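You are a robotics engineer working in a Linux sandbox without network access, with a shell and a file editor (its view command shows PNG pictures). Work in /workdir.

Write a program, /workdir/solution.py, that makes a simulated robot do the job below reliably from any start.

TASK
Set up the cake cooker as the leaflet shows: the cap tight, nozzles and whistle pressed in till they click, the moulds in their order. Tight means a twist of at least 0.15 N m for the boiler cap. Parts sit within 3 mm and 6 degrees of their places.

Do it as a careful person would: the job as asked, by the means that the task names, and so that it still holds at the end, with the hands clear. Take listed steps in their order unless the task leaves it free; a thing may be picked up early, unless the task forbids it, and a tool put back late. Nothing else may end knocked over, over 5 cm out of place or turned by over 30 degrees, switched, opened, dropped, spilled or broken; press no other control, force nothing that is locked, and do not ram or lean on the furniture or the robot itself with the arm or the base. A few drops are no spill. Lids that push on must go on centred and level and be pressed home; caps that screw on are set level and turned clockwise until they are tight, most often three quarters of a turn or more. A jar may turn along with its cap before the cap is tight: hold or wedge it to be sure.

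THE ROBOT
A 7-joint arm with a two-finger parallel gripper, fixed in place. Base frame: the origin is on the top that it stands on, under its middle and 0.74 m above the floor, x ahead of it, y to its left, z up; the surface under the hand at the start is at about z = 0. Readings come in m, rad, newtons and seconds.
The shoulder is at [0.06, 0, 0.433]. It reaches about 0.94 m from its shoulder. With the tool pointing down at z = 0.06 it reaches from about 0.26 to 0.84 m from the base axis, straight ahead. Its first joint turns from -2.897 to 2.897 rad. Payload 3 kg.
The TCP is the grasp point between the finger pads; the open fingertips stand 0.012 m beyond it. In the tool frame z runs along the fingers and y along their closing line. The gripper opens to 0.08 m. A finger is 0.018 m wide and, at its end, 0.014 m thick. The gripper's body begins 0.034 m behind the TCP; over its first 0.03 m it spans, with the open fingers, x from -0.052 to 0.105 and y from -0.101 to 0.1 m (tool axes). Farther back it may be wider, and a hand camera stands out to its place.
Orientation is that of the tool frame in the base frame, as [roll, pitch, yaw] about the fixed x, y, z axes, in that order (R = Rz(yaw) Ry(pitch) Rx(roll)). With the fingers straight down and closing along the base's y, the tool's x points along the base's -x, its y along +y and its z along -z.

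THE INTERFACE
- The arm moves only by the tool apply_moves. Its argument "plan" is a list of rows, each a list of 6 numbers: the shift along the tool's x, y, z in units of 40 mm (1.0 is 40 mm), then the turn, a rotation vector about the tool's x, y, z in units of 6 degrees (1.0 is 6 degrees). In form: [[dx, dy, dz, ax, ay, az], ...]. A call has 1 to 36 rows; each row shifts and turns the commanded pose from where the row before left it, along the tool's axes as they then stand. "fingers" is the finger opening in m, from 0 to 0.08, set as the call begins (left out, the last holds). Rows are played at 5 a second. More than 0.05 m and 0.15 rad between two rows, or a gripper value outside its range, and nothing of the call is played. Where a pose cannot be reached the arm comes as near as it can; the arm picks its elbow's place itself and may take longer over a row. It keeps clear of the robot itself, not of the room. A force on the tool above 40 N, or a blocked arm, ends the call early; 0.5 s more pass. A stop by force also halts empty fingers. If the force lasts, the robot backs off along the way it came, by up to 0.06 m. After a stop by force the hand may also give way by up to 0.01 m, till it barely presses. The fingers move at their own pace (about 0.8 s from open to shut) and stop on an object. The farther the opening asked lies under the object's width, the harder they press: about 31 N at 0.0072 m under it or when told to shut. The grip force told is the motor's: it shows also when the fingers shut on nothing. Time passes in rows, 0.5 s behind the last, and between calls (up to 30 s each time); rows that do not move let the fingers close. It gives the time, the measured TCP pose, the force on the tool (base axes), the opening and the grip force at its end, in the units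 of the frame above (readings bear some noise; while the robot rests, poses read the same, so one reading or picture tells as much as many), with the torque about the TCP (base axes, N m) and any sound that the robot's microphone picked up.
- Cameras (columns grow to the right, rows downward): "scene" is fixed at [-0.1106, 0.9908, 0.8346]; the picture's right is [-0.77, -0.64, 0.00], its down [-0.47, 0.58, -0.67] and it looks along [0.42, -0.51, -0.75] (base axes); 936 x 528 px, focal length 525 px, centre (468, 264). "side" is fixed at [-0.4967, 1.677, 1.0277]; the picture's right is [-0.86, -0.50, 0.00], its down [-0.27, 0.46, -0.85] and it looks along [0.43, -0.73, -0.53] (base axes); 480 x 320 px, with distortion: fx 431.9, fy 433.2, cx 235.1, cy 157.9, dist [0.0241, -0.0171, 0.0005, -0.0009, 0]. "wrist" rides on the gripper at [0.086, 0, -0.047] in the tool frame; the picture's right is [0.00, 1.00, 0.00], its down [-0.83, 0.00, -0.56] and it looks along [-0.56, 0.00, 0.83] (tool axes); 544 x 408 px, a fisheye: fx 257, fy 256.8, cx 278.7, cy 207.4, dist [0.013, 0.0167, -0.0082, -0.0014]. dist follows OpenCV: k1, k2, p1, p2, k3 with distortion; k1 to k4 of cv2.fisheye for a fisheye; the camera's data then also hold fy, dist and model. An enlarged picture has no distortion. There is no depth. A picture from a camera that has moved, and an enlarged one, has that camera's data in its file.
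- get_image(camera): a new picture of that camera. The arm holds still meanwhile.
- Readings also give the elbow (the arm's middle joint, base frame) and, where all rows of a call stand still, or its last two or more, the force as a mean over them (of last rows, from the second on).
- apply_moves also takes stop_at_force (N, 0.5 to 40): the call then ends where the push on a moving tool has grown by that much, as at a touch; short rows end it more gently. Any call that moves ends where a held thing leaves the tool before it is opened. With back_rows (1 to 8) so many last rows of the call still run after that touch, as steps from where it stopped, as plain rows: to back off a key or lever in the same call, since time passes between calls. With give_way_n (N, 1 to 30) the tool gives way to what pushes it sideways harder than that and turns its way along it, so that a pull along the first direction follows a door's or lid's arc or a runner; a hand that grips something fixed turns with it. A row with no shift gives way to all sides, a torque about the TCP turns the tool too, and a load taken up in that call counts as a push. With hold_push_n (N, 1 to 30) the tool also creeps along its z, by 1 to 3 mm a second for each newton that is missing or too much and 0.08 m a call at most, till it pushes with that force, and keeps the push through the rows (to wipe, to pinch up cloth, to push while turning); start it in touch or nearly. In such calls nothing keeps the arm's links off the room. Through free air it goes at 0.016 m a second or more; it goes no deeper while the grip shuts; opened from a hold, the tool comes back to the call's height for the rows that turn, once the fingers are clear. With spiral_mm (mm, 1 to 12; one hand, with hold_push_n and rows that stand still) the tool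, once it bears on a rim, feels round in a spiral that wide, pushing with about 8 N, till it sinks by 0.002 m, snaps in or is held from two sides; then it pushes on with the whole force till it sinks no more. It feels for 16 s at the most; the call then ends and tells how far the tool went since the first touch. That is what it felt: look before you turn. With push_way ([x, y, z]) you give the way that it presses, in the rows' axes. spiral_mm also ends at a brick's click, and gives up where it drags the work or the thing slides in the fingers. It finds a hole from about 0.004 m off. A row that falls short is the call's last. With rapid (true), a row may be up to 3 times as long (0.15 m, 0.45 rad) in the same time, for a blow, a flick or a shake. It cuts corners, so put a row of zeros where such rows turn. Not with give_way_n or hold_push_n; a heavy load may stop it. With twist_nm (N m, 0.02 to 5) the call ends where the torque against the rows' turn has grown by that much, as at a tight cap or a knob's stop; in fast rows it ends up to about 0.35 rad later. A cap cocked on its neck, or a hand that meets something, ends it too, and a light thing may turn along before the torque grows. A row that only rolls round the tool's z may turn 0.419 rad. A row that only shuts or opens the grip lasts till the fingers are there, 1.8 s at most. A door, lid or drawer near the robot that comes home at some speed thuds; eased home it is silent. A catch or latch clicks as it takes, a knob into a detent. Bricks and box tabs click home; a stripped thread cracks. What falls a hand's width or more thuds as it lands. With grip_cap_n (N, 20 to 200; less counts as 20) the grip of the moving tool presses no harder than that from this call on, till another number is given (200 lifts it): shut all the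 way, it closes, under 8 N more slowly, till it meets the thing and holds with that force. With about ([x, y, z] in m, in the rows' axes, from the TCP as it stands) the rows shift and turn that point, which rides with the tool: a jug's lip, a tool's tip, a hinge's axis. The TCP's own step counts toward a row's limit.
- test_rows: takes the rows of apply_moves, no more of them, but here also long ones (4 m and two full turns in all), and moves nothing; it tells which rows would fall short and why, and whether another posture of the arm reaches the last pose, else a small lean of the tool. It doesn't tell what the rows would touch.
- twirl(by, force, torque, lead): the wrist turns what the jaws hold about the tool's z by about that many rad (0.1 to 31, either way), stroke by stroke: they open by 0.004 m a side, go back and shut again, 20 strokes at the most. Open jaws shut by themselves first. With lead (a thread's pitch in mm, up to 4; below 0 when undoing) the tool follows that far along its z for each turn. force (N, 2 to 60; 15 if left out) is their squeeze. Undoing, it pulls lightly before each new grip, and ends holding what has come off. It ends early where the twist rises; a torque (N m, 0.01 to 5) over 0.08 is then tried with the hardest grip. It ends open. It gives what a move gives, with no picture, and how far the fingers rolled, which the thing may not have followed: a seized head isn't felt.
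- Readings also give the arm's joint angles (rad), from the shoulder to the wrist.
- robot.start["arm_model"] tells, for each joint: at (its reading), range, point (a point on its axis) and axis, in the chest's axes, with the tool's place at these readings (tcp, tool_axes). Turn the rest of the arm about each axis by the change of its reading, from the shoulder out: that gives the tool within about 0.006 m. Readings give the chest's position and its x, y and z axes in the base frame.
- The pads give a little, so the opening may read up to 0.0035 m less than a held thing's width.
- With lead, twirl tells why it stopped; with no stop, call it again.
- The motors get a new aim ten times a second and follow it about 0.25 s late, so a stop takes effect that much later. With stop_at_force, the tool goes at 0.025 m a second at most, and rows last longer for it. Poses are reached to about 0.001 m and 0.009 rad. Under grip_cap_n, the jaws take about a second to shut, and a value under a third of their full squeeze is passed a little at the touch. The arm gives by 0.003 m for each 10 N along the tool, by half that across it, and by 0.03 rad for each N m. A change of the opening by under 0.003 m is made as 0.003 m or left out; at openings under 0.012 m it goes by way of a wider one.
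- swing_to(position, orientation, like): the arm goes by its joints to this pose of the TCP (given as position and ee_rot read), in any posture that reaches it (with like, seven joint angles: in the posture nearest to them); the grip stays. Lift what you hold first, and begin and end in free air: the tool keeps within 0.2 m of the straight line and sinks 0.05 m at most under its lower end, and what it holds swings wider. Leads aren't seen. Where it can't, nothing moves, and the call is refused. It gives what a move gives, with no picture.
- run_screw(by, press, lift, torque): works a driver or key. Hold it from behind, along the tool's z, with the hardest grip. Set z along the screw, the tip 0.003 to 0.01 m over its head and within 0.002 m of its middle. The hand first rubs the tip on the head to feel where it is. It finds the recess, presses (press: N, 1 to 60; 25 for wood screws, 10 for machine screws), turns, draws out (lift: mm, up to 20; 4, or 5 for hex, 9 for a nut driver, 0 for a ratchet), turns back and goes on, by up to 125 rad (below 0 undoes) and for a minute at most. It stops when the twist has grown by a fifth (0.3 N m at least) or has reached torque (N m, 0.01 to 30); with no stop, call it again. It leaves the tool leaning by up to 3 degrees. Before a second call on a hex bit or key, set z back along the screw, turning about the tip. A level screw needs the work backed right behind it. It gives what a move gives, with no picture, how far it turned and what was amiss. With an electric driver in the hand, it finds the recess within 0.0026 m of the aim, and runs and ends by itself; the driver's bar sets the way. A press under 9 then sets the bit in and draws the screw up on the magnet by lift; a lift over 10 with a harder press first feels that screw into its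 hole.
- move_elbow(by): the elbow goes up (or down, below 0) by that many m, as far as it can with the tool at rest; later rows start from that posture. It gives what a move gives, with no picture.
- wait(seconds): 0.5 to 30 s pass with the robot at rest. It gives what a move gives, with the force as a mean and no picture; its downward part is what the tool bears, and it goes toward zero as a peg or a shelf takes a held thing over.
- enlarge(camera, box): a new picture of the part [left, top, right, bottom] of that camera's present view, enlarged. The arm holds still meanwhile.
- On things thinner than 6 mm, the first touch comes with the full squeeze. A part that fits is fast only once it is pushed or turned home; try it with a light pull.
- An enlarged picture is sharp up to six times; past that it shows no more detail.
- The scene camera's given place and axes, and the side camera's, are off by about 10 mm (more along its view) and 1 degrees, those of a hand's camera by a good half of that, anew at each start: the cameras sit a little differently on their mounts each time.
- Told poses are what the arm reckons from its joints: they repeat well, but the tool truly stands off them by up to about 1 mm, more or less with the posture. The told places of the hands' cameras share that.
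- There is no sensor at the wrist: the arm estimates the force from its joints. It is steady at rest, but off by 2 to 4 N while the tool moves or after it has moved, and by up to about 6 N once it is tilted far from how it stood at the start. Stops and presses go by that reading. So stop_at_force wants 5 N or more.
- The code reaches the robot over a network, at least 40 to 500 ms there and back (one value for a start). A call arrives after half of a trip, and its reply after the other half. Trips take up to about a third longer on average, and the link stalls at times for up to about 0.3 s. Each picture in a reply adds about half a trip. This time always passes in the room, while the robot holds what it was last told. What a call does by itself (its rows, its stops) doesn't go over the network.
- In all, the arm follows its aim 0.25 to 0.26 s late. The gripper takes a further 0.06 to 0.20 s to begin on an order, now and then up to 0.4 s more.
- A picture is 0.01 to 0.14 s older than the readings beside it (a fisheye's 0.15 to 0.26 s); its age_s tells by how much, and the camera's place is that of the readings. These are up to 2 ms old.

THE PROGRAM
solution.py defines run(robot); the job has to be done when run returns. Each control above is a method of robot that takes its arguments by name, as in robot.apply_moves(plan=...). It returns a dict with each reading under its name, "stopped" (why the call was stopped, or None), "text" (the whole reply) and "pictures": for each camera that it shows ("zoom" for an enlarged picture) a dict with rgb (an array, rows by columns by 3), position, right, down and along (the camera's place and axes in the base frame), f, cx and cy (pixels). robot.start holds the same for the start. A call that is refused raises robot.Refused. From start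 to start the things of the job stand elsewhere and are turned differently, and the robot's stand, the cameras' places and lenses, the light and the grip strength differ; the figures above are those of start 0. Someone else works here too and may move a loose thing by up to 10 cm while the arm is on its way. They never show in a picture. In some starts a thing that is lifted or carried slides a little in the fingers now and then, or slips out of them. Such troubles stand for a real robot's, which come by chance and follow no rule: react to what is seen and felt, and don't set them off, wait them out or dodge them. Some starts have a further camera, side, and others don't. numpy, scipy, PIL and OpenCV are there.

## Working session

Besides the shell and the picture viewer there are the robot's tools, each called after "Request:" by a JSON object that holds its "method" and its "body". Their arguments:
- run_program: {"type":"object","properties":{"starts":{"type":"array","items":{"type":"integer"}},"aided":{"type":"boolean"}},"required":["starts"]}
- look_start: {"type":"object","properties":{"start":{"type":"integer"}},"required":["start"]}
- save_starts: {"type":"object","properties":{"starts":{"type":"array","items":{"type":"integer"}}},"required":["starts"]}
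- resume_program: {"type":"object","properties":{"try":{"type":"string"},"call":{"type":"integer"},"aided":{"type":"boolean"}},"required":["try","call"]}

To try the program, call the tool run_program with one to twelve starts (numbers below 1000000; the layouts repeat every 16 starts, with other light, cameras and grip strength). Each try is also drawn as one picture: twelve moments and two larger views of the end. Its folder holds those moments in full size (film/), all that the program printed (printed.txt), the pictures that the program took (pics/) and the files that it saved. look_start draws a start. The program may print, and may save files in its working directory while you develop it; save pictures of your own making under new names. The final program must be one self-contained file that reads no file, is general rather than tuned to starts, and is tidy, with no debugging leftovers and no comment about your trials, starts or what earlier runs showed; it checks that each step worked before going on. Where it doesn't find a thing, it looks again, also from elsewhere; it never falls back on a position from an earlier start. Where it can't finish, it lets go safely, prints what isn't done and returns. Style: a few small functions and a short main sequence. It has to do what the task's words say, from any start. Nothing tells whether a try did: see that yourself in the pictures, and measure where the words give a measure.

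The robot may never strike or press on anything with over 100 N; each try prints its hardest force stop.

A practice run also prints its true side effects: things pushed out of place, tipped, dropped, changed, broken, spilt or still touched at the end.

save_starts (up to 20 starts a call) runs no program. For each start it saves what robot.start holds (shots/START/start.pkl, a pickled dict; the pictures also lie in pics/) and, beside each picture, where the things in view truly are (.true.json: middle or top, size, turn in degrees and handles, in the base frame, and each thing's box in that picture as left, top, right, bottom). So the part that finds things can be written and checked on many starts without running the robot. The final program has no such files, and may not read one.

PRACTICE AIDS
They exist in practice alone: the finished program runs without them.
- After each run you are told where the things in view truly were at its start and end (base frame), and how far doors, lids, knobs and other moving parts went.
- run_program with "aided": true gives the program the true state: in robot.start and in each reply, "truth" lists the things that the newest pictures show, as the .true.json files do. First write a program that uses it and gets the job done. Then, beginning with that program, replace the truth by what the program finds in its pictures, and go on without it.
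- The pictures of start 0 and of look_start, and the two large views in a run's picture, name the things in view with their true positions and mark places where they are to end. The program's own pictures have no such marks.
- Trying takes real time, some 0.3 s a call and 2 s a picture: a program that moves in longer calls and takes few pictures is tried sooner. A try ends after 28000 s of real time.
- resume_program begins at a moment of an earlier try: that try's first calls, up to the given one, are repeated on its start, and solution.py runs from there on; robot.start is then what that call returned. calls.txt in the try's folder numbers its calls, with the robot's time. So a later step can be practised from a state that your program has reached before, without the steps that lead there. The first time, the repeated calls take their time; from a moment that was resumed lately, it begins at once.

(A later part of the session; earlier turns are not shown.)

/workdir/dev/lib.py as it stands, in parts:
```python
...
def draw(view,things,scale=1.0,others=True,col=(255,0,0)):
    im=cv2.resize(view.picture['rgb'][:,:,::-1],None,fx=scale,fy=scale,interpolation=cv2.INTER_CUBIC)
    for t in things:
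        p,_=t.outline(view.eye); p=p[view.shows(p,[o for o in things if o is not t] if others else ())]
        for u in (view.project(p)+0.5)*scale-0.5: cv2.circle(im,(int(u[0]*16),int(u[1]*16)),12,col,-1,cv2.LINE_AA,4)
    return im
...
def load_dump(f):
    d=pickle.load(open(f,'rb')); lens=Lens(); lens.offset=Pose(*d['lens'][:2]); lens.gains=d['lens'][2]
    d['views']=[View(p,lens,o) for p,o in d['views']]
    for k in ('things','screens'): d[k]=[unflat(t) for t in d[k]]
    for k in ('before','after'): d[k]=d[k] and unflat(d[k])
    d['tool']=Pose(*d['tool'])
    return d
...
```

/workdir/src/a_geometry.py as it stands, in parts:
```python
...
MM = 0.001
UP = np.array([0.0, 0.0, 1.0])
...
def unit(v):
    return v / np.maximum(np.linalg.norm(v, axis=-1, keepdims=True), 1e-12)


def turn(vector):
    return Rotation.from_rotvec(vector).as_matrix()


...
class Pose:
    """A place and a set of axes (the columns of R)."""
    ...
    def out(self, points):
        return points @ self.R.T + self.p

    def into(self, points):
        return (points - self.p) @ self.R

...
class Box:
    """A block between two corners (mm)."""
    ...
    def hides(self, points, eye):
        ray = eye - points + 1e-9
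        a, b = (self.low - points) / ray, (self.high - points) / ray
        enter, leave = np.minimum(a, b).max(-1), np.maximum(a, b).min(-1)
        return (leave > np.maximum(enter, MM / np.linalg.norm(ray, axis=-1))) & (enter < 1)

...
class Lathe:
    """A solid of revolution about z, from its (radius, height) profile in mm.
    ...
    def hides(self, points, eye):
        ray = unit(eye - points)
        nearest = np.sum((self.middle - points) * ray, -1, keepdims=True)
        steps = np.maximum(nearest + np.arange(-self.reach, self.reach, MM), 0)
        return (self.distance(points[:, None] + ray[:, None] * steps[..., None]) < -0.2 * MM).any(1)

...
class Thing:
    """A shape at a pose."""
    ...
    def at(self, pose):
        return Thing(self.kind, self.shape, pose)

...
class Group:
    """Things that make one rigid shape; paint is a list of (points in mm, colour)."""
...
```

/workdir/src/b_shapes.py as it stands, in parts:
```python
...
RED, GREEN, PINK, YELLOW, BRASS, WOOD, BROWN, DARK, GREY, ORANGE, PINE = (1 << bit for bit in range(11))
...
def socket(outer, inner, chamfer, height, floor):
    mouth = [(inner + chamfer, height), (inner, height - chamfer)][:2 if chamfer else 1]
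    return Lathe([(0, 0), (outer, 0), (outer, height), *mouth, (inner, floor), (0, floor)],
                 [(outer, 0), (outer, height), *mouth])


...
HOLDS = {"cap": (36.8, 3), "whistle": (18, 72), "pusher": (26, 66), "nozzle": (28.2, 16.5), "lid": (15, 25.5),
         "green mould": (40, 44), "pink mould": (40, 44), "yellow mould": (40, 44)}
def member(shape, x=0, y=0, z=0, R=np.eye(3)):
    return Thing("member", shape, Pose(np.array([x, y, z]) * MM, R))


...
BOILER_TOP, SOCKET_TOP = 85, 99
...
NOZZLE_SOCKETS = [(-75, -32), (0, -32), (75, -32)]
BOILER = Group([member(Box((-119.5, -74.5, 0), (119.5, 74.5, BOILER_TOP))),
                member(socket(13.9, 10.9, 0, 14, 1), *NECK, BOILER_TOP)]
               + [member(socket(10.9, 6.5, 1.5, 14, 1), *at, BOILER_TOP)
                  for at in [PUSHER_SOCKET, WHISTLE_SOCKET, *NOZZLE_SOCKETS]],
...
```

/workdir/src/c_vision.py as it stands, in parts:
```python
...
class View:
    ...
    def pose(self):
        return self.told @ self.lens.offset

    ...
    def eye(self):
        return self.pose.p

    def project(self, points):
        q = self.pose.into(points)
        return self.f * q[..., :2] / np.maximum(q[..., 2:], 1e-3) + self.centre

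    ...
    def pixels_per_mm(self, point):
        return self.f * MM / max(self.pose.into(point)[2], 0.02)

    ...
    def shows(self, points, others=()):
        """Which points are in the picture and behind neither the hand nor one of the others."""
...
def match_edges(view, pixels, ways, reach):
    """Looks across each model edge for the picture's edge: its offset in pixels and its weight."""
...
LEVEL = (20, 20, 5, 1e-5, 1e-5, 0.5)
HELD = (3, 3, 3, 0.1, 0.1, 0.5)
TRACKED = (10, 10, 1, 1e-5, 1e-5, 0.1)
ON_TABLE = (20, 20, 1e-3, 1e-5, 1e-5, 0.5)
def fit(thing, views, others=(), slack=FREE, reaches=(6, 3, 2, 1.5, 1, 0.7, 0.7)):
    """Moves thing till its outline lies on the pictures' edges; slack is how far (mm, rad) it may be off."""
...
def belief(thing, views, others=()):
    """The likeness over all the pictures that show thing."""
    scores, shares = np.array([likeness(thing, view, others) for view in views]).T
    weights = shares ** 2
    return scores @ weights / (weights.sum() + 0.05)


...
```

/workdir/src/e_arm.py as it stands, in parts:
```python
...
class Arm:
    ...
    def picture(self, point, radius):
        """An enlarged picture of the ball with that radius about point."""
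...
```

```bash
cd /workdir && cat dev/mont.py && cat > dev/v3.py <<'EOF'
exec(open('/workdir/dev/lib.py').read())
ims=[]
for f in sys.argv[1:]:
    d=load_dump(f); v=d['views'][0]
    if d['tag']=='boiler':
        sc=[t for t in d['things'][1:] if t.kind not in('board','tray')]+d['screens']
        b=fit(d['before'],[v],sc,TRACKED,(6,3,2,1.5,1,1)); 
        b2=fit(d['before'].at(Pose(d['before'].pose.p*[1,1,0],d['before'].pose.R)),[v],sc,ON_TABLE,(6,3,2,1.5,1,1))
        print(f, (b.pose.p/MM).round(1), round(belief(b,[v],sc),2), '| z=0:', (b2.pose.p/MM).round(1), round(belief(b2,[v],sc),2), v.size)
        ims.append(draw(v,[b]+d['screens'],1.0))
    else:
        print(f, d['after'] and (d['after'].pose.p/MM).round(1))
        ims.append(draw(v,[d['after']],1.0))
cv2.imwrite('/workdir/dev/m.png',np.vstack([np.hstack([cv2.resize(i,(640,640)) for i in (ims+[ims[0]*0]*3)[k:k+2]]) for k in range(0,len(ims),2)]))
EOF
python3 dev/v3.py runs/010_start0/d0{04,06,10}_boiler.pkl runs/010_start0/d011_examine.pkl
```

```text
import sys, cv2, numpy as np
def mont(ims, out, cols=3, size=None):
    ims=[cv2.imread(i) if isinstance(i,str) else i for i in ims]
    if size: ims=[cv2.resize(i,None,fx=size/max(i.shape[:2]),fy=size/max(i.shape[:2]),interpolation=cv2.INTER_AREA) for i in ims]
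    h=max(i.shape[0] for i in ims); w=max(i.shape[1] for i in ims)
    rows=(len(ims)+cols-1)//cols
    M=np.zeros((rows*h,cols*w,3),np.uint8)
    for k,i in enumerate(ims):
        M[k//cols*h:k//cols*h+i.shape[0],k%cols*w:k%cols*w+i.shape[1]]=i
    cv2.imwrite(out,M)
if __name__=='__main__':
    mont(sys.argv[4:],sys.argv[1],int(sys.argv[2]),int(sys.argv[3]) or None)
runs/010_start0/d004_boiler.pkl [270.4 410.8   1. ] 0.46 | z=0: [270.2 411.8   0. ] 0.33 [544 544]
runs/010_start0/d006_boiler.pkl [270.1 410.3  -1.2] 0.34 | z=0: [270.1 409.    0. ] 0.39 [544 544]
runs/010_start0/d010_boiler.pkl [270.8 405.6   0.8] 0.53 | z=0: [270.5 406.2   0. ] 0.46 [544 544]
runs/010_start0/d011_examine.pkl [312.9 322.9  97.2]
```

View /workdir/dev/m.png

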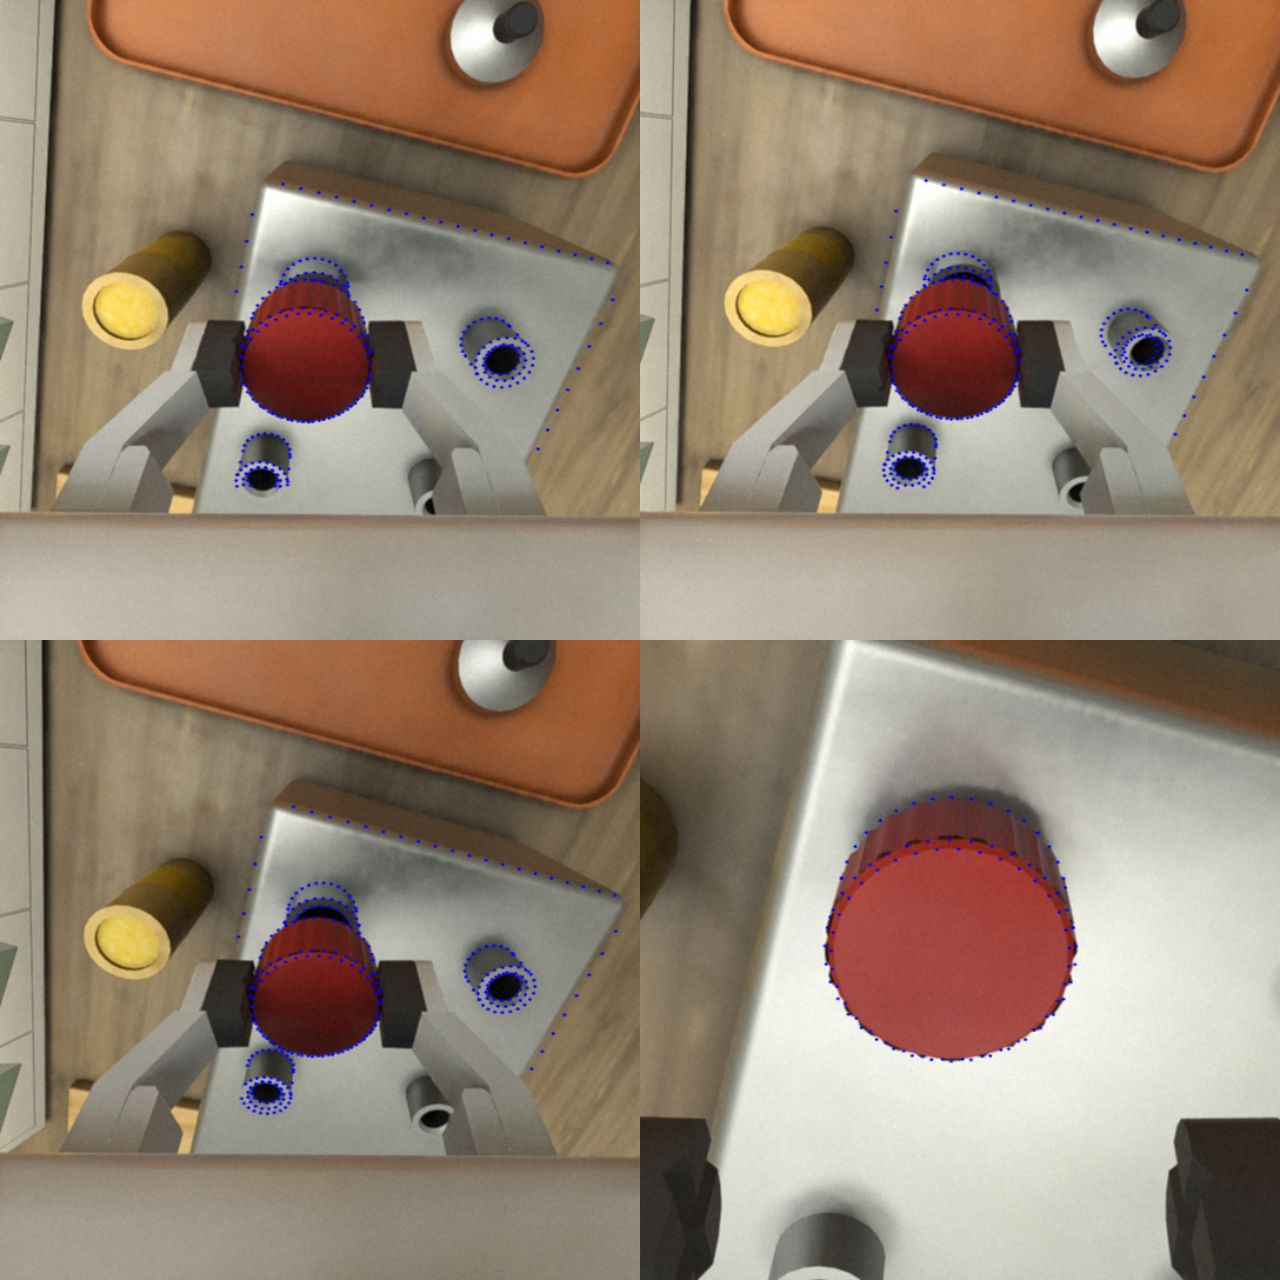

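```bash
cd /workdir && cat > dev/v4.py <<'EOF'
exec(open('/workdir/dev/lib.py').read())
ims=[]
for f in sys.argv[1:]:
    d=load_dump(f); v=d['views'][0]
    sc=[t for t in d['things'][1:] if t.kind not in('board','tray')]+d['screens']
    b=fit(d['before'],[v],sc,TRACKED,(6,3,2,1.5,1,1)); 
    print(f,(b.pose.p/MM).round(1), v.f, v.centre, v.size, v.picture.keys(), v.picture.get('age_s'), v.pixels_per_mm(b.pose.out(np.array([75,-32,99])*MM)))
    ims.append(draw(v,[b]+d['screens'],2.2))
cv2.imwrite('/workdir/dev/m.png',ims[0][250:1000,300:])
EOF
python3 dev/v4.py runs/010_start0/d010_boiler.pkl
```

```text
runs/010_start0/d010_boiler.pkl [270.8 405.6   0.8] 295.4 [277.7 183.3] [544 544] dict_keys(['position', 'right', 'down', 'along', 'f', 'cx', 'cy', 'age_s', 'rgb']) 0.193 2.185334894383427
```

View /workdir/dev/m.png

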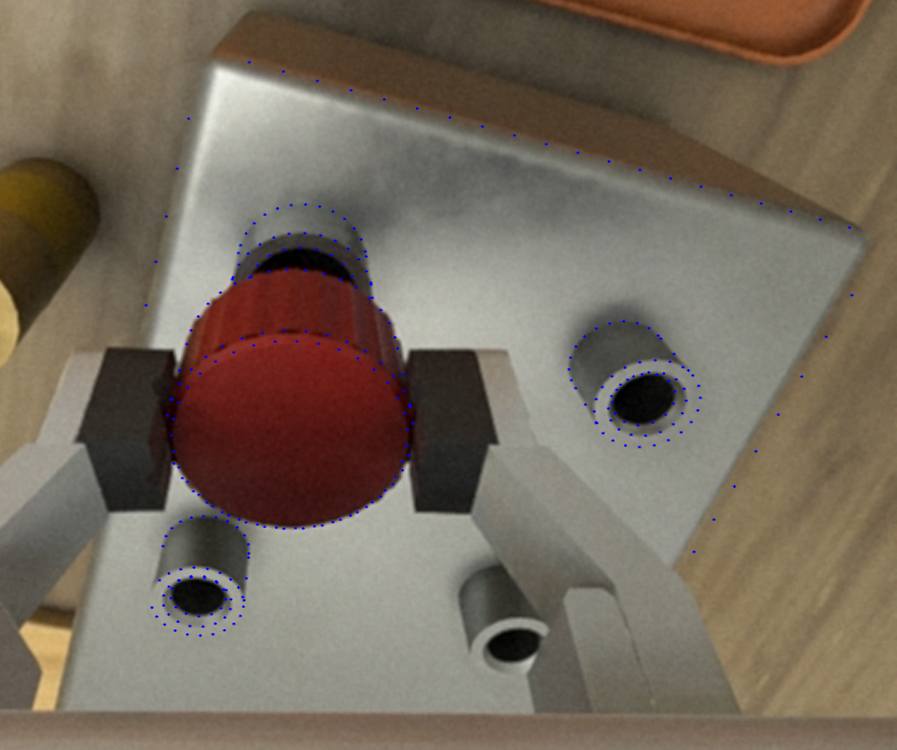

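```bash
cd /workdir && python3 - <<'EOF'
import json,glob
seen=set()
for g in glob.glob('shots/0/pics/*.true.json'):
    for t in json.load(open(g))['things']:
        if t['name'] not in seen:
            seen.add(t['name']); print({k:v for k,v in t.items() if k!='box'})
EOF
cat > dev/v5.py <<'EOF'
exec(open('/workdir/dev/lib.py').read())
ims=[]
for f in sys.argv[1:]:
    d=load_dump(f); v=d['views'][0]
    sc=[t for t in d['things'][1:] if t.kind not in('board','tray')]+d['screens']
    b=fit(d['before'],[v],sc,TRACKED,(6,3,2,1.5,1,1)); 
    print(f,(b.pose.p/MM).round(1), belief(b,[v],sc))
    ims.append(draw(v,[b]+d['screens'],1.3)[:560])
cv2.imwrite('/workdir/dev/m.png',np.vstack([np.hstack((ims+[ims[0]*0]*3)[k:k+2]) for k in range(0,len(ims),2)]))
EOF
python3 dev/v5.py runs/010_start0/d0{14,18,22,32}_boiler.pkl
```

```text
{'name': 'cake boiler', 'centre': [0.27, 0.41, 0.05], 'size': [0.24, 0.15, 0.099], 'yaw': -90.0, 'tilt': 0, 'foot_top_z': [0.0, 0.099]}
{'name': 'green bamboo mould', 'centre': [0.38, 0.12, 0.038], 'size': [0.04, 0.04, 0.068], 'yaw': -90.0, 'tilt': 0, 'foot_top_z': [0.004, 0.072]}
{'name': 'mould lid', 'centre': [0.25, 0.2, 0.023], 'size': [0.048, 0.048, 0.037], 'yaw': -90.0, 'tilt': 0, 'foot_top_z': [0.004, 0.041]}
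{'name': 'pink bamboo mould', 'centre': [0.38, 0.04, 0.038], 'size': [0.04, 0.04, 0.068], 'yaw': -90.0, 'tilt': 0, 'foot_top_z': [0.004, 0.072]}
{'name': 'yellow bamboo mould', 'centre': [0.396, 0.37, 0.034], 'size': [0.04, 0.04, 0.068], 'yaw': -117.0, 'tilt': 0, 'foot_top_z': [0.0, 0.068]}
{'name': 'cake pusher', 'centre': [0.278, 0.731, 0.051], 'size': [0.026, 0.026, 0.084], 'yaw': -140.0, 'tilt': 0, 'foot_top_z': [0.009, 0.093]}
{'name': 'steam nozzle', 'centre': [0.165, 0.817, 0.024], 'size': [0.044, 0.044, 0.03], 'yaw': 36.0, 'tilt': 0, 'foot_top_z': [0.009, 0.039]}
{'name': 'boiler cap', 'centre': [0.293, 0.581, 0.018], 'size': [0.037, 0.037, 0.018], 'yaw': 7.0, 'tilt': 0, 'foot_top_z': [0.009, 0.027]}
{'name': 'bamboo whistle', 'centre': [0.395, 0.78, 0.059], 'size': [0.018, 0.018, 0.1], 'yaw': -90.0, 'tilt': 0, 'foot_top_z': [0.009, 0.109]}
runs/010_start0/d014_boiler.pkl [2.702e+02 4.040e+02 4.000e-01] 0.5734013552874758
runs/010_start0/d018_boiler.pkl [270.1 404.4   1.2] 0.6292126158707961
runs/010_start0/d022_boiler.pkl [270.6 405.5   1. ] 0.42504593779079364
runs/010_start0/d032_boiler.pkl [270.1 405.6   1.2] 0.477234742662085
```

View /workdir/dev/m.png

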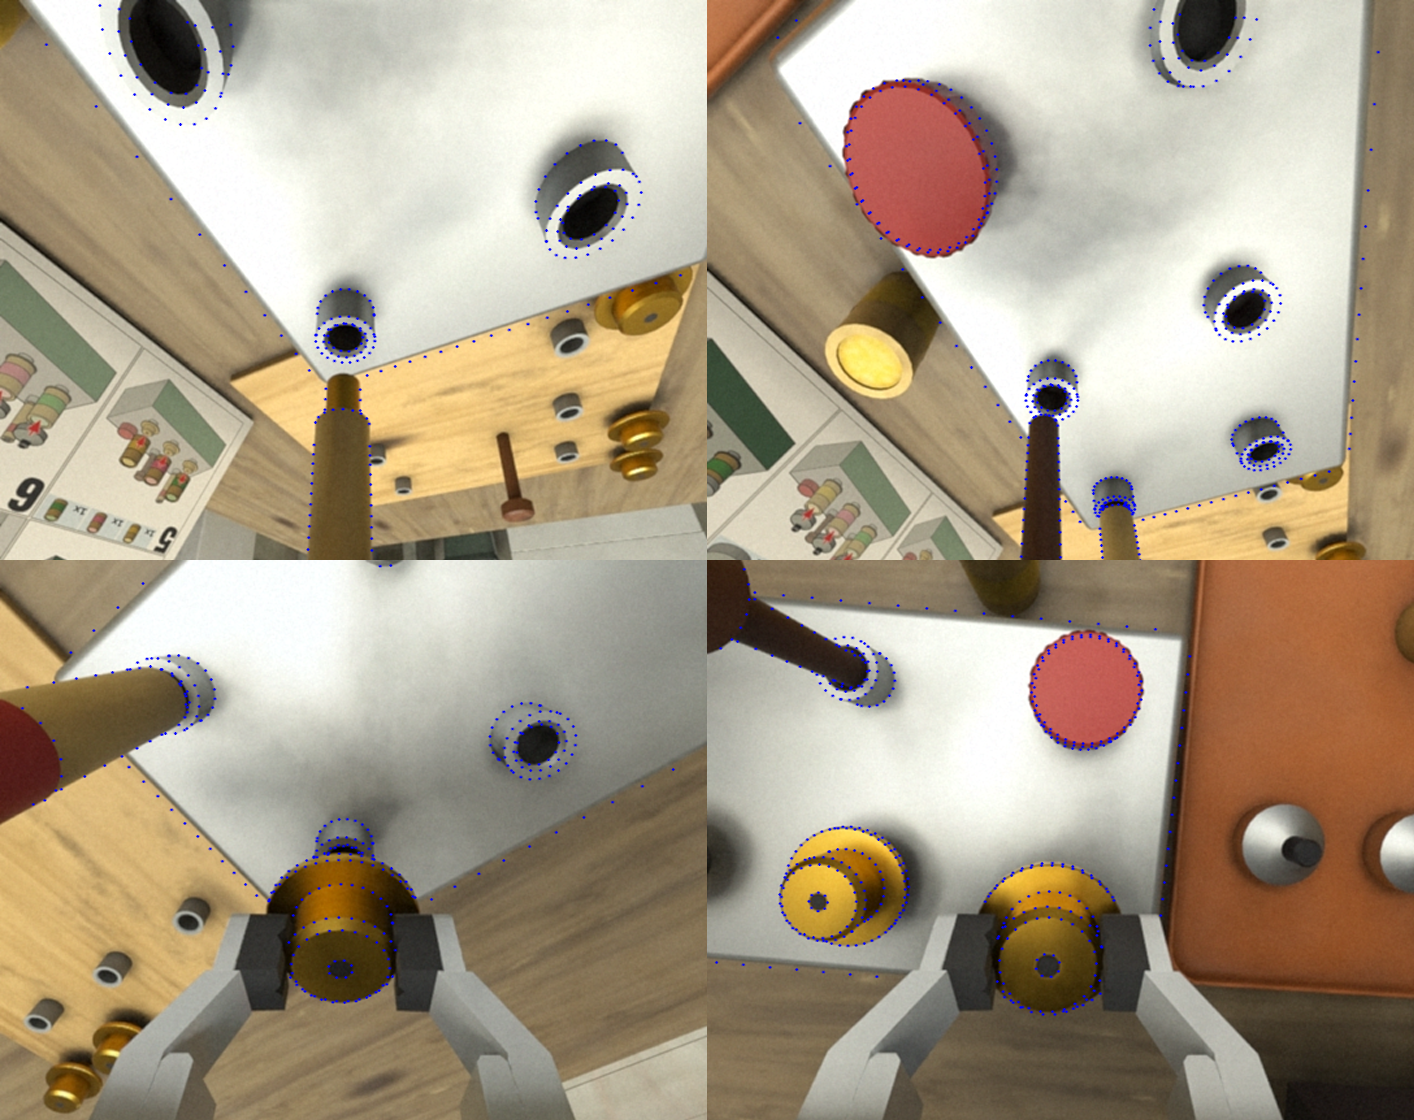

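```bash
cd /workdir && cat > dev/bundle.py <<'EOF'
exec(open('/workdir/dev/lib.py').read())
# joint fit of boiler dimensions, per-view pose and lens offset
P=dict(hx=117.5,hy=72.5,top=85,ro=9.7,ri=6.5,rc=7.7,stop=99,no=13.9,ni=10.9,
       nx=80,ny=44,px=-5,py=46,wx=-85,wy=46,ax=75,ay=-32)
def model_points(P):
    pts=[];ways=[];tag=[]
    s=np.linspace(-0.94,0.94,40)
    for sg in(-1,1):
        pts.append(np.c_[s*P['hx'],0*s+sg*P['hy'],0*s+P['top']]); ways.append(np.tile([1.,0,0],(40,1))); tag+=['ey']*40
        pts.append(np.c_[0*s+sg*P['hx'],s*P['hy'],0*s+P['top']]); ways.append(np.tile([0,1.,0],(40,1))); tag+=['ex']*40
    a=np.linspace(0,2*np.pi,24,endpoint=False)
    def ring(x,y,r,z,t):
        pts.append(np.c_[x+r*np.cos(a),y+r*np.sin(a),0*a+z]); ways.append(np.c_[-np.sin(a),np.cos(a),0*a]); tag.extend([t]*24)
    for x,y in((P['px'],P['py']),(P['wx'],P['wy']),(-P['ax'],P['ay']),(0,P['ay']),(P['ax'],P['ay'])):
        ring(x,y,P['ro'],P['top'],'base'); ring(x,y,P['ro'],P['stop'],'top'); ring(x,y,P['rc'],P['stop'],'mouth'); ring(x,y,P['ri'],P['stop']-(P['rc']-P['ri']),'hole')
    ring(P['nx'],P['ny'],P['no'],P['top'],'nbase'); ring(P['nx'],P['ny'],P['no'],P['stop'],'ntop'); ring(P['nx'],P['ny'],P['ni'],P['stop'],'nin')
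    return np.vstack(pts)*MM,np.vstack(ways),np.array(tag)
data=[]
for f in sorted(glob.glob('runs/010_start0/d*_boiler.pkl'))[:14]:
    d=load_dump(f); sc=[t for t in d['things'][1:] if t.kind not in('board','tray')]+d['screens']
    b=fit(d['before'],d['views'],sc,TRACKED,(6,3,2,1.5,1,1))
    data.append([d['views'],Pose(b.pose.p*[1,1,0],b.pose.R),sc,b.shape.members[7:]])
d=load_dump('runs/010_start0/d001_stock.pkl'); data.append([d['views'][3:],d['things'][0].pose,[t for t in d['things'][1:] if t.kind not in('board','tray')],[]])
lens=data[0][0][0].lens
for D in data:
    for v in D[0]: v.lens=lens
keys=list(P)
for it,reach in enumerate((2.0,1.5,1.5,1,1,0.8,0.8,0.7,0.7)):
    A=[];B=[];T=[]
    n=len(keys)+6+3*len(data)
    for i,(views,pose,sc,extra) in enumerate(data):
        pts,ways,tag=model_points(P)
        sh=Group([member(Box((-P['hx'],-P['hy'],0),(P['hx'],P['hy'],P['top']))),member(socket(P['no'],P['ni'],0,14,1),P['nx'],P['ny'],85)]+[member(socket(P['ro'],P['ri'],1.2,14,1),x,y,85) for x,y in((P['px'],P['py']),(P['wx'],P['wy']),(-P['ax'],P['ay']),(0,P['ay']),(P['ax'],P['ay']))]+extra)
        for v in views:
            W=pose.out(pts); ok=v.shows(W,sc)&~sh.hides(pts+1.2*MM*unit(pose.into(v.eye)-pts),pose.into(v.eye))
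            if ok.sum()<20: continue
            W=W[ok]; px=v.project(W); w2=unit(v.project(W+1e-4*ways[ok]@pose.R.T)-px); nr=w2[:,::-1]*[1,-1]
            scale=v.pixels_per_mm(pose.out(UP*0.09)); r=max(1.5,reach*scale)
            off,wt=match_edges(v,px,w2,r); wt=wt/(1+(2.5*off/r)**2)
            slope=np.stack([np.sum((v.project(W+1e-5*e)-px)*nr,-1) for e in np.eye(3)],-1)*100
            J=np.zeros((ok.sum(),n))
            for k,key in enumerate(keys):
                dp=(model_points({**P,key:P[key]+1})[0]-pts)[ok]@pose.R.T/MM; J[:,k]=np.sum(slope*dp,1)
            J[:,len(keys):len(keys)+3]=-slope@v.pose.R; J[:,len(keys)+3:len(keys)+6]=-np.cross((W-v.eye)/MM,slope)@v.pose.R
            c=len(keys)+6+3*i; J[:,c:c+2]=slope[:,:2]; J[:,c+2]=np.cross((W-pose.p)/MM,slope)[:,2]
            A.append(J*wt[:,None]); B.append(off*wt); T+=[(t,o/scale,w) for t,o,w in zip(tag[ok],off,wt)]
    pr=np.diag([30 if k in('top','stop') else 0.3 for k in keys]+[0.3]*3+[100]*3+[0.1,0.1,5]*len(data))
    x=np.linalg.lstsq(np.vstack(A+[pr]),np.concatenate(B+[np.zeros(n)]),rcond=None)[0]
    for k,key in enumerate(keys): P[key]+=x[k]
    lens.offset=lens.offset@Pose(x[len(keys):len(keys)+3]*MM,turn(x[len(keys)+3:len(keys)+6]))
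    for i,D in enumerate(data):
        c=len(keys)+6+3*i; D[1]=Pose(D[1].p+np.r_[x[c:c+2],0]*MM,turn(x[c+2]*UP)@D[1].R)
    print({k:round(v,2) for k,v in P.items()},(lens.offset.p/MM).round(1),np.degrees(Rotation.from_matrix(lens.offset.R).as_rotvec()).round(2))
for t in sorted({t for t,_,_ in T}):
    o=np.array([(o,w) for a,o,w in T if a==t]); print(t,len(o),'w',o[:,1].mean().round(2),'rms',np.sqrt(np.average(o[:,0]**2,weights=o[:,1])).round(2))
for D in data: print((D[1].p/MM).round(1),np.degrees(np.arctan2(D[1].R[1,0],D[1].R[0,0])).round(2))
EOF
python3 dev/bundle.py 2>&1 | sed 's/np.float64//g' | tail -30
```

```text
{'hx': (116.72), 'hy': (71.4), 'top': (84.83), 'ro': (10.75), 'ri': (6.47), 'rc': (7.84), 'stop': (99.16), 'no': (13.87), 'ni': (10.61), 'nx': (79.94), 'ny': (43.83), 'px': (-5.17), 'py': (46.04), 'wx': (-85.16), 'wy': (45.91), 'ax': (75.07), 'ay': (-32.08)} [ 3.8  3.6 -7.1] [ 0.09 -0.35 -0.19]
{'hx': (116.61), 'hy': (71.35), 'top': (84.8), 'ro': (10.81), 'ri': (6.44), 'rc': (7.86), 'stop': (99.19), 'no': (13.87), 'ni': (10.61), 'nx': (79.93), 'ny': (43.83), 'px': (-5.16), 'py': (46.04), 'wx': (-85.17), 'wy': (45.92), 'ax': (75.05), 'ay': (-32.09)} [ 3.8  3.6 -7. ] [ 0.1  -0.35 -0.19]
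{'hx': (116.52), 'hy': (71.32), 'top': (84.79), 'ro': (10.84), 'ri': (6.42), 'rc': (7.87), 'stop': (99.2), 'no': (13.86), 'ni': (10.59), 'nx': (79.93), 'ny': (43.83), 'px': (-5.15), 'py': (46.03), 'wx': (-85.17), 'wy': (45.93), 'ax': (75.04), 'ay': (-32.09)} [ 3.8  3.6 -7. ] [ 0.1  -0.34 -0.18]
{'hx': (116.45), 'hy': (71.31), 'top': (84.77), 'ro': (10.86), 'ri': (6.41), 'rc': (7.87), 'stop': (99.22), 'no': (13.85), 'ni': (10.59), 'nx': (79.94), 'ny': (43.83), 'px': (-5.14), 'py': (46.02), 'wx': (-85.16), 'wy': (45.93), 'ax': (75.04), 'ay': (-32.1)} [ 3.8  3.6 -7. ] [ 0.11 -0.34 -0.18]
{'hx': (116.4), 'hy': (71.3), 'top': (84.76), 'ro': (10.87), 'ri': (6.4), 'rc': (7.87), 'stop': (99.23), 'no': (13.84), 'ni': (10.59), 'nx': (79.95), 'ny': (43.84), 'px': (-5.13), 'py': (46.01), 'wx': (-85.15), 'wy': (45.93), 'ax': (75.04), 'ay': (-32.11)} [ 3.8  3.7 -7. ] [ 0.12 -0.33 -0.17]
{'hx': (116.35), 'hy': (71.3), 'top': (84.74), 'ro': (10.87), 'ri': (6.39), 'rc': (7.87), 'stop': (99.24), 'no': (13.84), 'ni': (10.58), 'nx': (79.97), 'ny': (43.84), 'px': (-5.11), 'py': (46.0), 'wx': (-85.14), 'wy': (45.93), 'ax': (75.04), 'ay': (-32.12)} [ 3.8  3.7 -7. ] [ 0.12 -0.33 -0.17]
base 745 w 0.54 rms 0.23
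ex 935 w 0.45 rms 0.37
ey 877 w 0.56 rms 0.24
hole 1158 w 0.45 rms 0.38
mouth 1180 w 0.57 rms 0.28
nbase 120 w 0.42 rms 0.27
nin 140 w 0.73 rms 0.19
ntop 156 w 0.48 rms 0.23
top 1216 w 0.37 rms 0.22
[270.1 410.9   0. ] -89.98
[268.9 410.1   0. ] -89.14
[270.3 408.6   0. ] -90.77
[270.7 405.7   0. ] -91.38
[270.3 404.8   0. ] -91.51
[270.3 405.4   0. ] -91.49
[270.2 405.5   0. ] -91.5
[270.  405.4   0. ] -91.5
[270.5 405.3   0. ] -91.49
[270.  405.7   0. ] -91.62
[270.8 405.3   0. ] -91.46
[270.7 405.6   0. ] -91.53
[270.6 404.9   0. ] -91.45
[270.4 405.3   0. ] -91.45
[270.8 410.3   0. ] -90.07
```

```bash
cd /workdir && sed -i "s/P=dict(hx=117.5,hy=72.5,top=85,ro=9.7/P=dict(hx=117.5,hy=72.5,rim=83,top=85,ro=10.9/; s/0\*s+P\['top'\]/0*s+P['rim']/g; s/(P\['hx'\],P\['hy'\],P\['top'\])/(P['hx'],P['hy'],P['rim'])/" dev/bundle.py && python3 dev/bundle.py 2>&1 | sed 's/np.float64//g' | tail -26
python3 - <<'EOF'
exec(open('/workdir/dev/lib.py').read())
d=load_dump('runs/010_start0/d001_stock.pkl')
ims=[]
for v in d['views'][6:10]:
    b=d['things'][0]; im=draw(v,[b],2.0); c=(v.project(b.middle)*2).astype(int); 
    im=np.pad(im,((400,400),(400,400),(0,0)))[c[1]+400-330:c[1]+400+330,c[0]+400-350:c[0]+400+350]; ims.append(im)
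cv2.imwrite('dev/m.png',np.vstack([np.hstack(ims[:2]),np.hstack(ims[2:])]))
EOF
```

```text
{'hx': (116.7), 'hy': (71.63), 'rim': (83.63), 'top': (85.02), 'ro': (10.97), 'ri': (6.39), 'rc': (7.9), 'stop': (98.97), 'no': (13.93), 'ni': (10.59), 'nx': (80.0), 'ny': (43.81), 'px': (-5.02), 'py': (45.92), 'wx': (-85.07), 'wy': (45.91), 'ax': (75.05), 'ay': (-32.14)} [ 3.9  3.3 -6.8] [ 0.08 -0.37 -0.17]
{'hx': (116.69), 'hy': (71.63), 'rim': (83.65), 'top': (85.02), 'ro': (10.97), 'ri': (6.38), 'rc': (7.89), 'stop': (98.97), 'no': (13.93), 'ni': (10.6), 'nx': (80.0), 'ny': (43.81), 'px': (-5.02), 'py': (45.92), 'wx': (-85.07), 'wy': (45.91), 'ax': (75.05), 'ay': (-32.14)} [ 3.9  3.3 -6.8] [ 0.08 -0.36 -0.17]
base 709 w 0.62 rms 0.17
ex 935 w 0.51 rms 0.33
ey 882 w 0.6 rms 0.2
hole 1074 w 0.46 rms 0.38
mouth 1188 w 0.6 rms 0.27
nbase 113 w 0.45 rms 0.24
nin 145 w 0.71 rms 0.2
ntop 160 w 0.5 rms 0.22
top 1225 w 0.4 rms 0.2
[270.1 410.9   0. ] -89.98
[270.  408.5   0. ] -90.78
[270.2 408.6   0. ] -90.81
[270.7 405.7   0. ] -91.4
[270.3 404.9   0. ] -91.51
[270.3 405.4   0. ] -91.5
[270.3 405.5   0. ] -91.48
[270.1 405.3   0. ] -91.48
[270.4 405.3   0. ] -91.51
[270.3 405.8   0. ] -91.67
[270.6 405.4   0. ] -91.54
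[270.9 405.6   0. ] -91.55
[270.8 405.3   0. ] -91.5
[270.6 405.3   0. ] -91.46
[270.9 410.3   0. ] -90.09
```

View /workdir/dev/m.png

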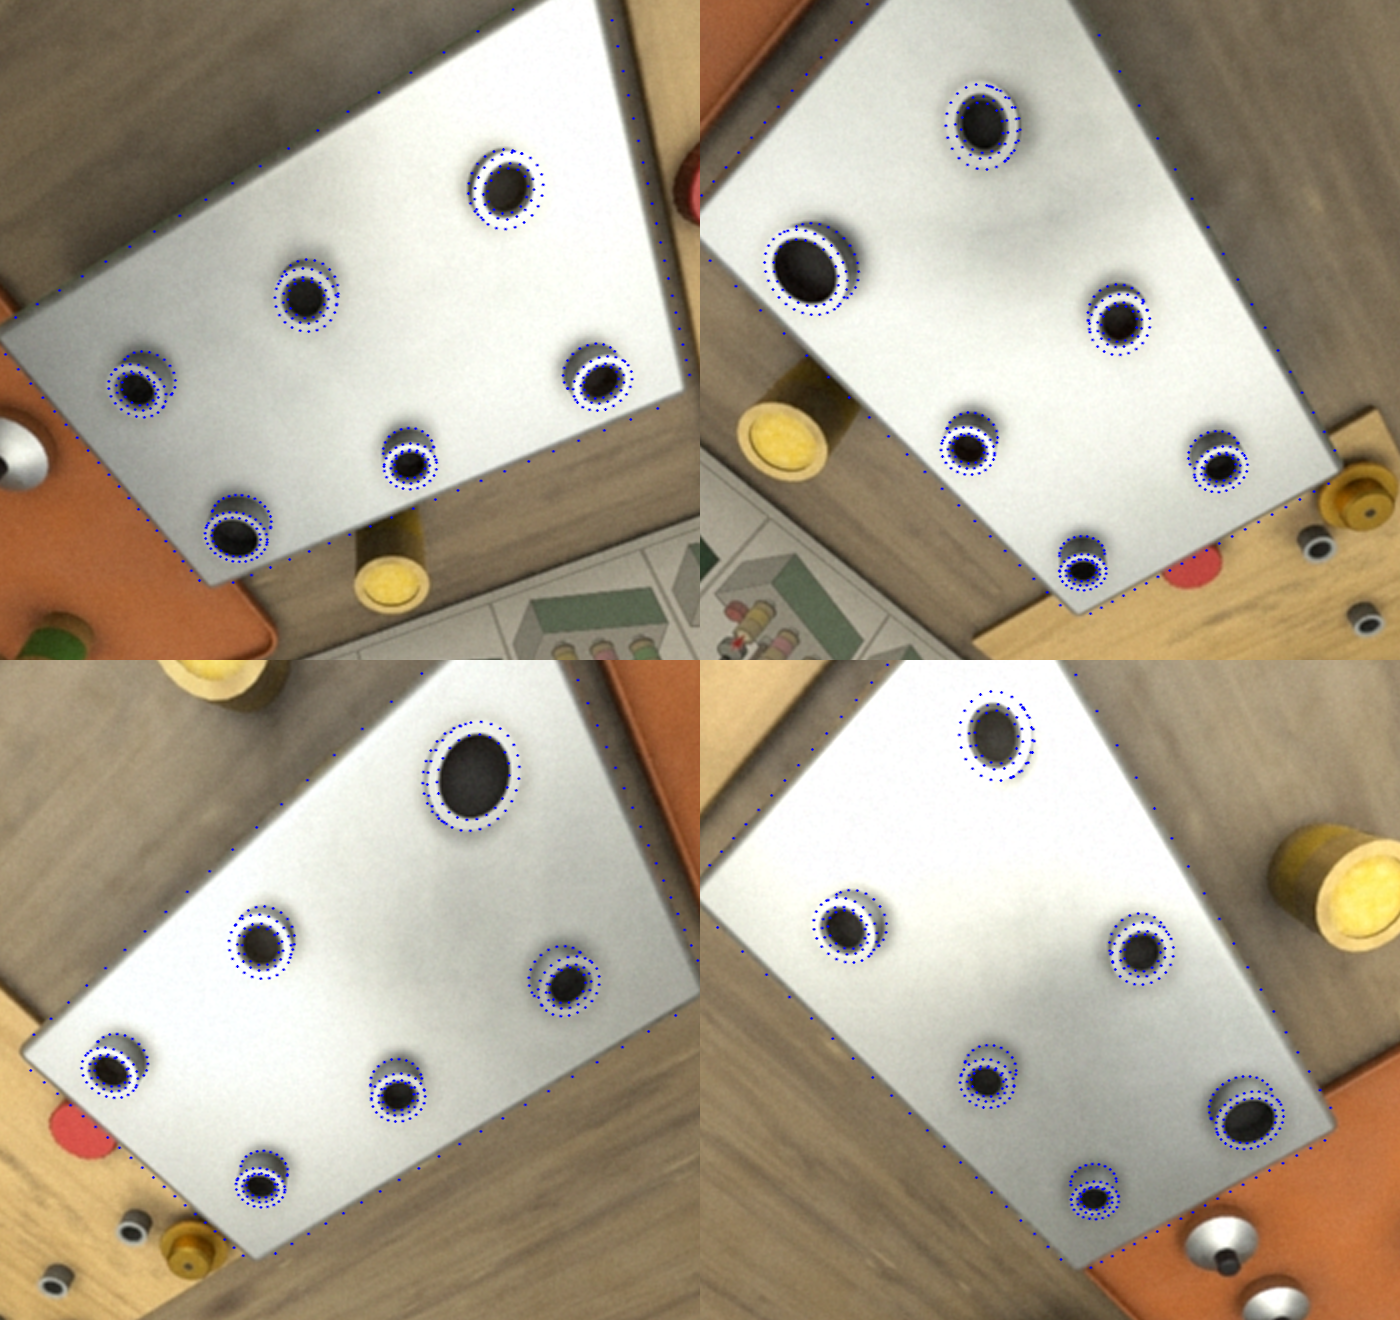

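```bash
cd /workdir && python3 - <<'EOF'
import re
s=open('src/b_shapes.py').read()
s=s.replace("member(Box((-119.5, -74.5, 0), (119.5, 74.5, BOILER_TOP)))","member(Box((-116.7, -71.6, 0), (116.7, 71.6, BOILER_TOP - 1.3)))")
s=s.replace("socket(13.9, 10.9, 0, 14, 1)","socket(13.9, 10.6, 0, 14, 1)").replace("socket(10.9, 6.5, 1.5, 14, 1)","socket(11, 6.4, 1.5, 14, 1)")
open('src/b_shapes.py','w').write(s)
EOF
grep 'examine' runs/010_start0/printed.txt | awk '{print}' | head -0
python3 - <<'EOF'
exec(open('/workdir/dev/lib.py').read())
ims=[]
for f,p in (('002',(293,581,9)),('011',(312,323.5,93))):
    d=load_dump(f'runs/010_start0/d{f}_examine.pkl'); v=d['views'][0]
    v.lens.offset=Pose(np.array([3.9,3.3,-6.8])*MM,turn(np.radians([0.08,-0.36,-0.17])))
    t=d['after'].at(Pose(np.array(p)*MM,np.eye(3)))
    t=fit(t,[v],[],ON_TABLE); print(t.pose.p, v.pixels_per_mm(t.middle))
    im=draw(v,[t],2.6); c=(v.project(t.middle)*2.6).astype(int)
    ims.append(np.pad(im,((400,400),(400,400),(0,0)))[c[1]+400-350:c[1]+400+350,c[0]+400-350:c[0]+400+350])
cv2.imwrite('dev/m.png',np.hstack(ims))
EOF
```

```text
[0.29381524 0.58135484 0.009     ] 5.235713745810993
[0.31216486 0.32483474 0.09300001] 5.391629038266407
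```

View /workdir/dev/m.png

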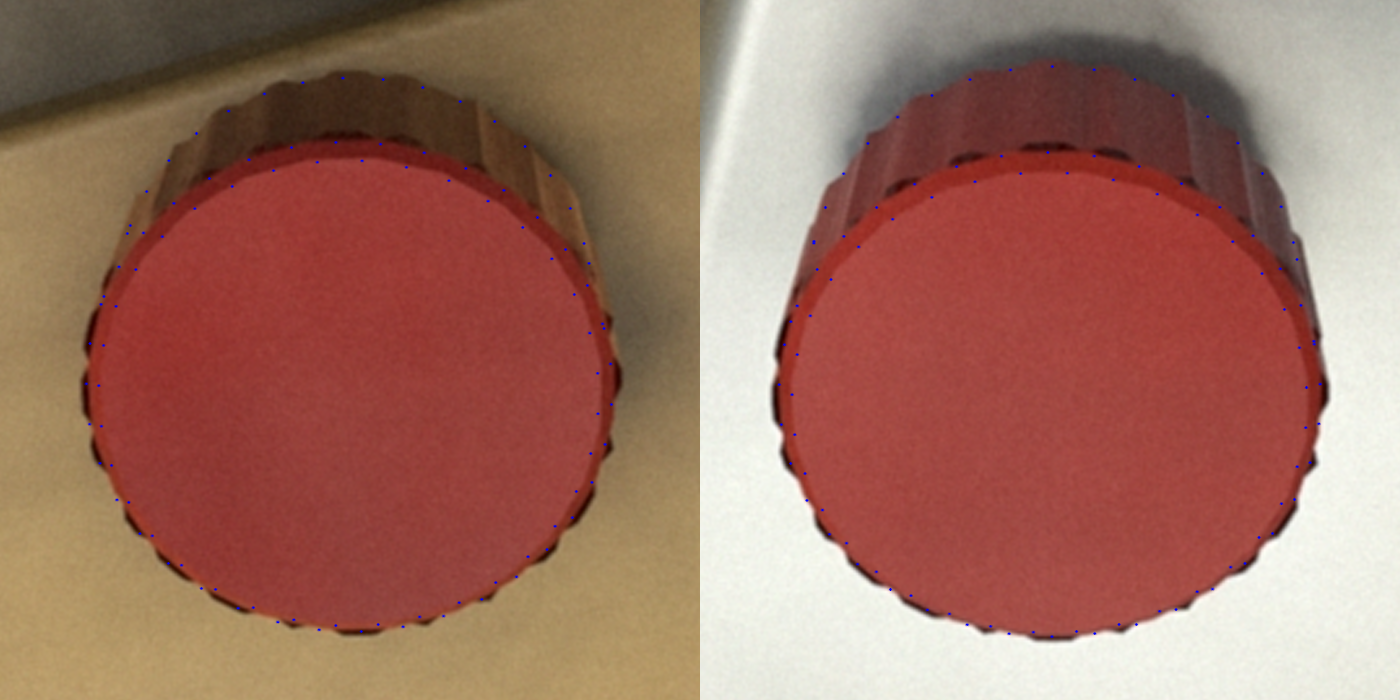

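```bash
cd /workdir && python3 - <<'EOF'
exec(open('/workdir/dev/lib.py').read())
L=Pose(np.array([3.9,3.3,-6.8])*MM,turn(np.radians([0.08,-0.36,-0.17])))
D={f:load_dump(f'runs/010_start0/d{f}_examine.pkl') for f in ('002','003','005','007','009','011')}
for ro,rt in ((18.4,17.4),(18.7,17.55),(18.8,17.6),(18.9,17.7),(19,17.8)):
    sh=Lathe([(0, 15), (15.5, 15), (15.5, 0), (ro, 0), (ro, 17), (rt, 18), (0, 18)],[(15.5, 0), (ro, 0), (ro, 17), (rt, 18)],[(6, 18, RED), (13, 18, RED), (18.4, 9, RED | BROWN), (8, 15, RED | BROWN)])
    out=[]
    for f,d in D.items():
        v=d['views'][0]; v.lens.offset=L
        t=fit(Thing('cap',sh,d['before'].pose),[v],[],HELD if f!='002' else LEVEL)
        out.append(f"{(t.pose.p/MM if f in('002','011') else d['tool'].into(t.pose.p)/MM).round(1)} t{t.tilt:.1f} b{belief(t,[v]):.2f}")
    print(ro,rt,*out)
# all pick-time close looks
for f in sorted(glob.glob('runs/010_start0/d*_examine.pkl')):
    d=load_dump(f); v=d['views'][0]; v.lens.offset=L
    held=v.opening< HOLDS[d['before'].kind][0]*MM+3*MM
    t=fit(d['before'],[v],d['screens'],HELD)
    print(f[-16:-12],t.kind,'held' if held else '',((d['tool'].into(t.pose.p) if held else t.pose.p)/MM).round(1),round(t.tilt,1),round(belief(t,[v],d['screens']),2))
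EOF
```

```text
18.4 17.4 [293.4 580.4  11.8] t0.0 b0.83 [-7.8 -0.3 17.5] t1.1 b0.82 [-7.8 -0.5 18.7] t1.4 b0.67 [-7.1 -0.5 18.3] t1.9 b0.81 [-6.7 -0.7 19. ] t2.7 b0.85 [312.4 323.3  96.8] t3.2 b0.65
18.7 17.55 [293.7 581.2   9.7] t0.0 b0.79 [-8.8 -0.3 18.1] t1.2 b0.82 [-8.3 -0.5 19.2] t2.2 b0.76 [-7.8 -0.4 18.8] t2.0 b0.60 [-7.4 -0.8 19.5] t3.1 b0.87 [312.3 324.2  94.1] t1.1 b0.88
18.8 17.6 [293.8 581.5   9. ] t0.0 b0.82 [-9.2 -0.4 18.3] t1.3 b0.83 [-8.6 -0.6 19.4] t2.0 b0.79 [-8.2 -0.6 19. ] t2.4 b0.81 [-7.7 -0.8 19.6] t3.2 b0.87 [312.2 324.6  93.4] t1.0 b0.84
18.9 17.7 [293.9 581.8   8.1] t0.0 b0.80 [-9.7 -0.4 18.6] t1.3 b0.82 [-9.5 -0.6 19.8] t0.7 b0.66 [-8.6 -0.6 19.3] t2.4 b0.81 [-8.1 -0.8 19.9] t3.2 b0.86 [312.1 325.   92.6] t1.0 b0.85
19 17.8 [294.  582.1   7.3] t0.0 b0.79 [-10.1  -0.4  18.9] t1.1 b0.73 [-9.9 -0.6 20.1] t1.1 b0.69 [-8.9 -0.6 19.5] t2.5 b0.80 [-8.5 -0.9 20.1] t3.3 b0.84 [312.  325.2  92. ] t1.2 b0.84
d002 cap  [293.3 580.2  12. ] 0.6 0.83
d003 cap held [-7.8 -0.3 17.5] 1.1 0.82
d005 cap held [-7.8 -0.5 18.7] 1.4 0.67
d007 cap held [-7.1 -0.5 18.3] 1.9 0.81
d009 cap held [-6.7 -0.7 19. ] 2.7 0.85
d011 cap  [312.4 323.3  96.8] 3.2 0.65
d012 whistle  [395.8 780.5   8.7] 0.1 0.84
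d013 whistle held [42.4  0.1 75.9] 0.6 0.84
d015 whistle  [317.9 487.6  85. ] 1.3 0.85
d016 pusher  [278.2 731.3   8.9] 0.1 0.85
d017 pusher held [13.6 -0.8 78.5] 1.1 0.65
d019 pusher  [316.4 408.4  84.9] 0.2 0.75
d020 nozzle  [191.7 597.1   8.7] 0.6 0.9
d021 nozzle held [-5.6 -0.1 30.2] 0.1 0.79
d023 nozzle held [-5.4 -0.2 30. ] 0.9 0.79
d025 nozzle  [240.7 480.7  87.7] 0.4 0.9
d026 nozzle  [173.6 747.6   8.7] 0.5 0.88
d027 nozzle held [ 4.5 -0.1 30.3] 0.4 0.71
d029 nozzle  [238.3 406.4  87.2] 0.3 0.89
d030 nozzle  [165.5 816.3   8.2] 0.6 0.87
d031 nozzle held [-16.1  -0.3  27.6] 0.7 0.81
d033 nozzle  [236.4 331.   88. ] 0.3 0.83
d034 green mould  [380.3 120.    4.4] 0.1 0.74
d035 green mould held [-0.2 -0.6 56.9] 0.5 0.84
d037 green mould  [241.5 480.6 102.7] 0.2 0.83
d038 pink mould  [380.2  40.1   4.4] 0.1 0.9
d039 pink mould held [-10.7  -0.4  57.5] 0.6 0.84
d041 pink mould  [238.8 406.2 102.6] 0.4 0.88
d042 yellow mould  [396.5 370.5   0.4] 0.1 0.9
d043 yellow mould held [-1.6 -0.3 58.3] 1.2 0.48
d045 yellow mould  [237.5 330.5 102.5] 0.3 0.89
d046 lid  [250.7 200.5   3.6] 0.1 0.89
d047 lid held [-8.2 -0.4 46.7] 0.5 0.82
d049 lid held [-8.3 -0.4 46.3] 0.7 0.87
d051 lid  [240.6 481.  157.3] 0.5 0.88
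d052 lid  [250.8 120.6   3.5] 0.1 0.93
d053 lid held [-14.3   0.1  38.2] 0.6 0.72
d055 lid  [238.6 406.2 157.3] 0.2 0.91
d056 lid  [251.   40.6   3.1] 0.1 0.9
d057 lid held [-19.8   0.1  34.7] 0.6 0.82
d059 lid  [237.1 331.4 156.9] 0.3 0.9
```

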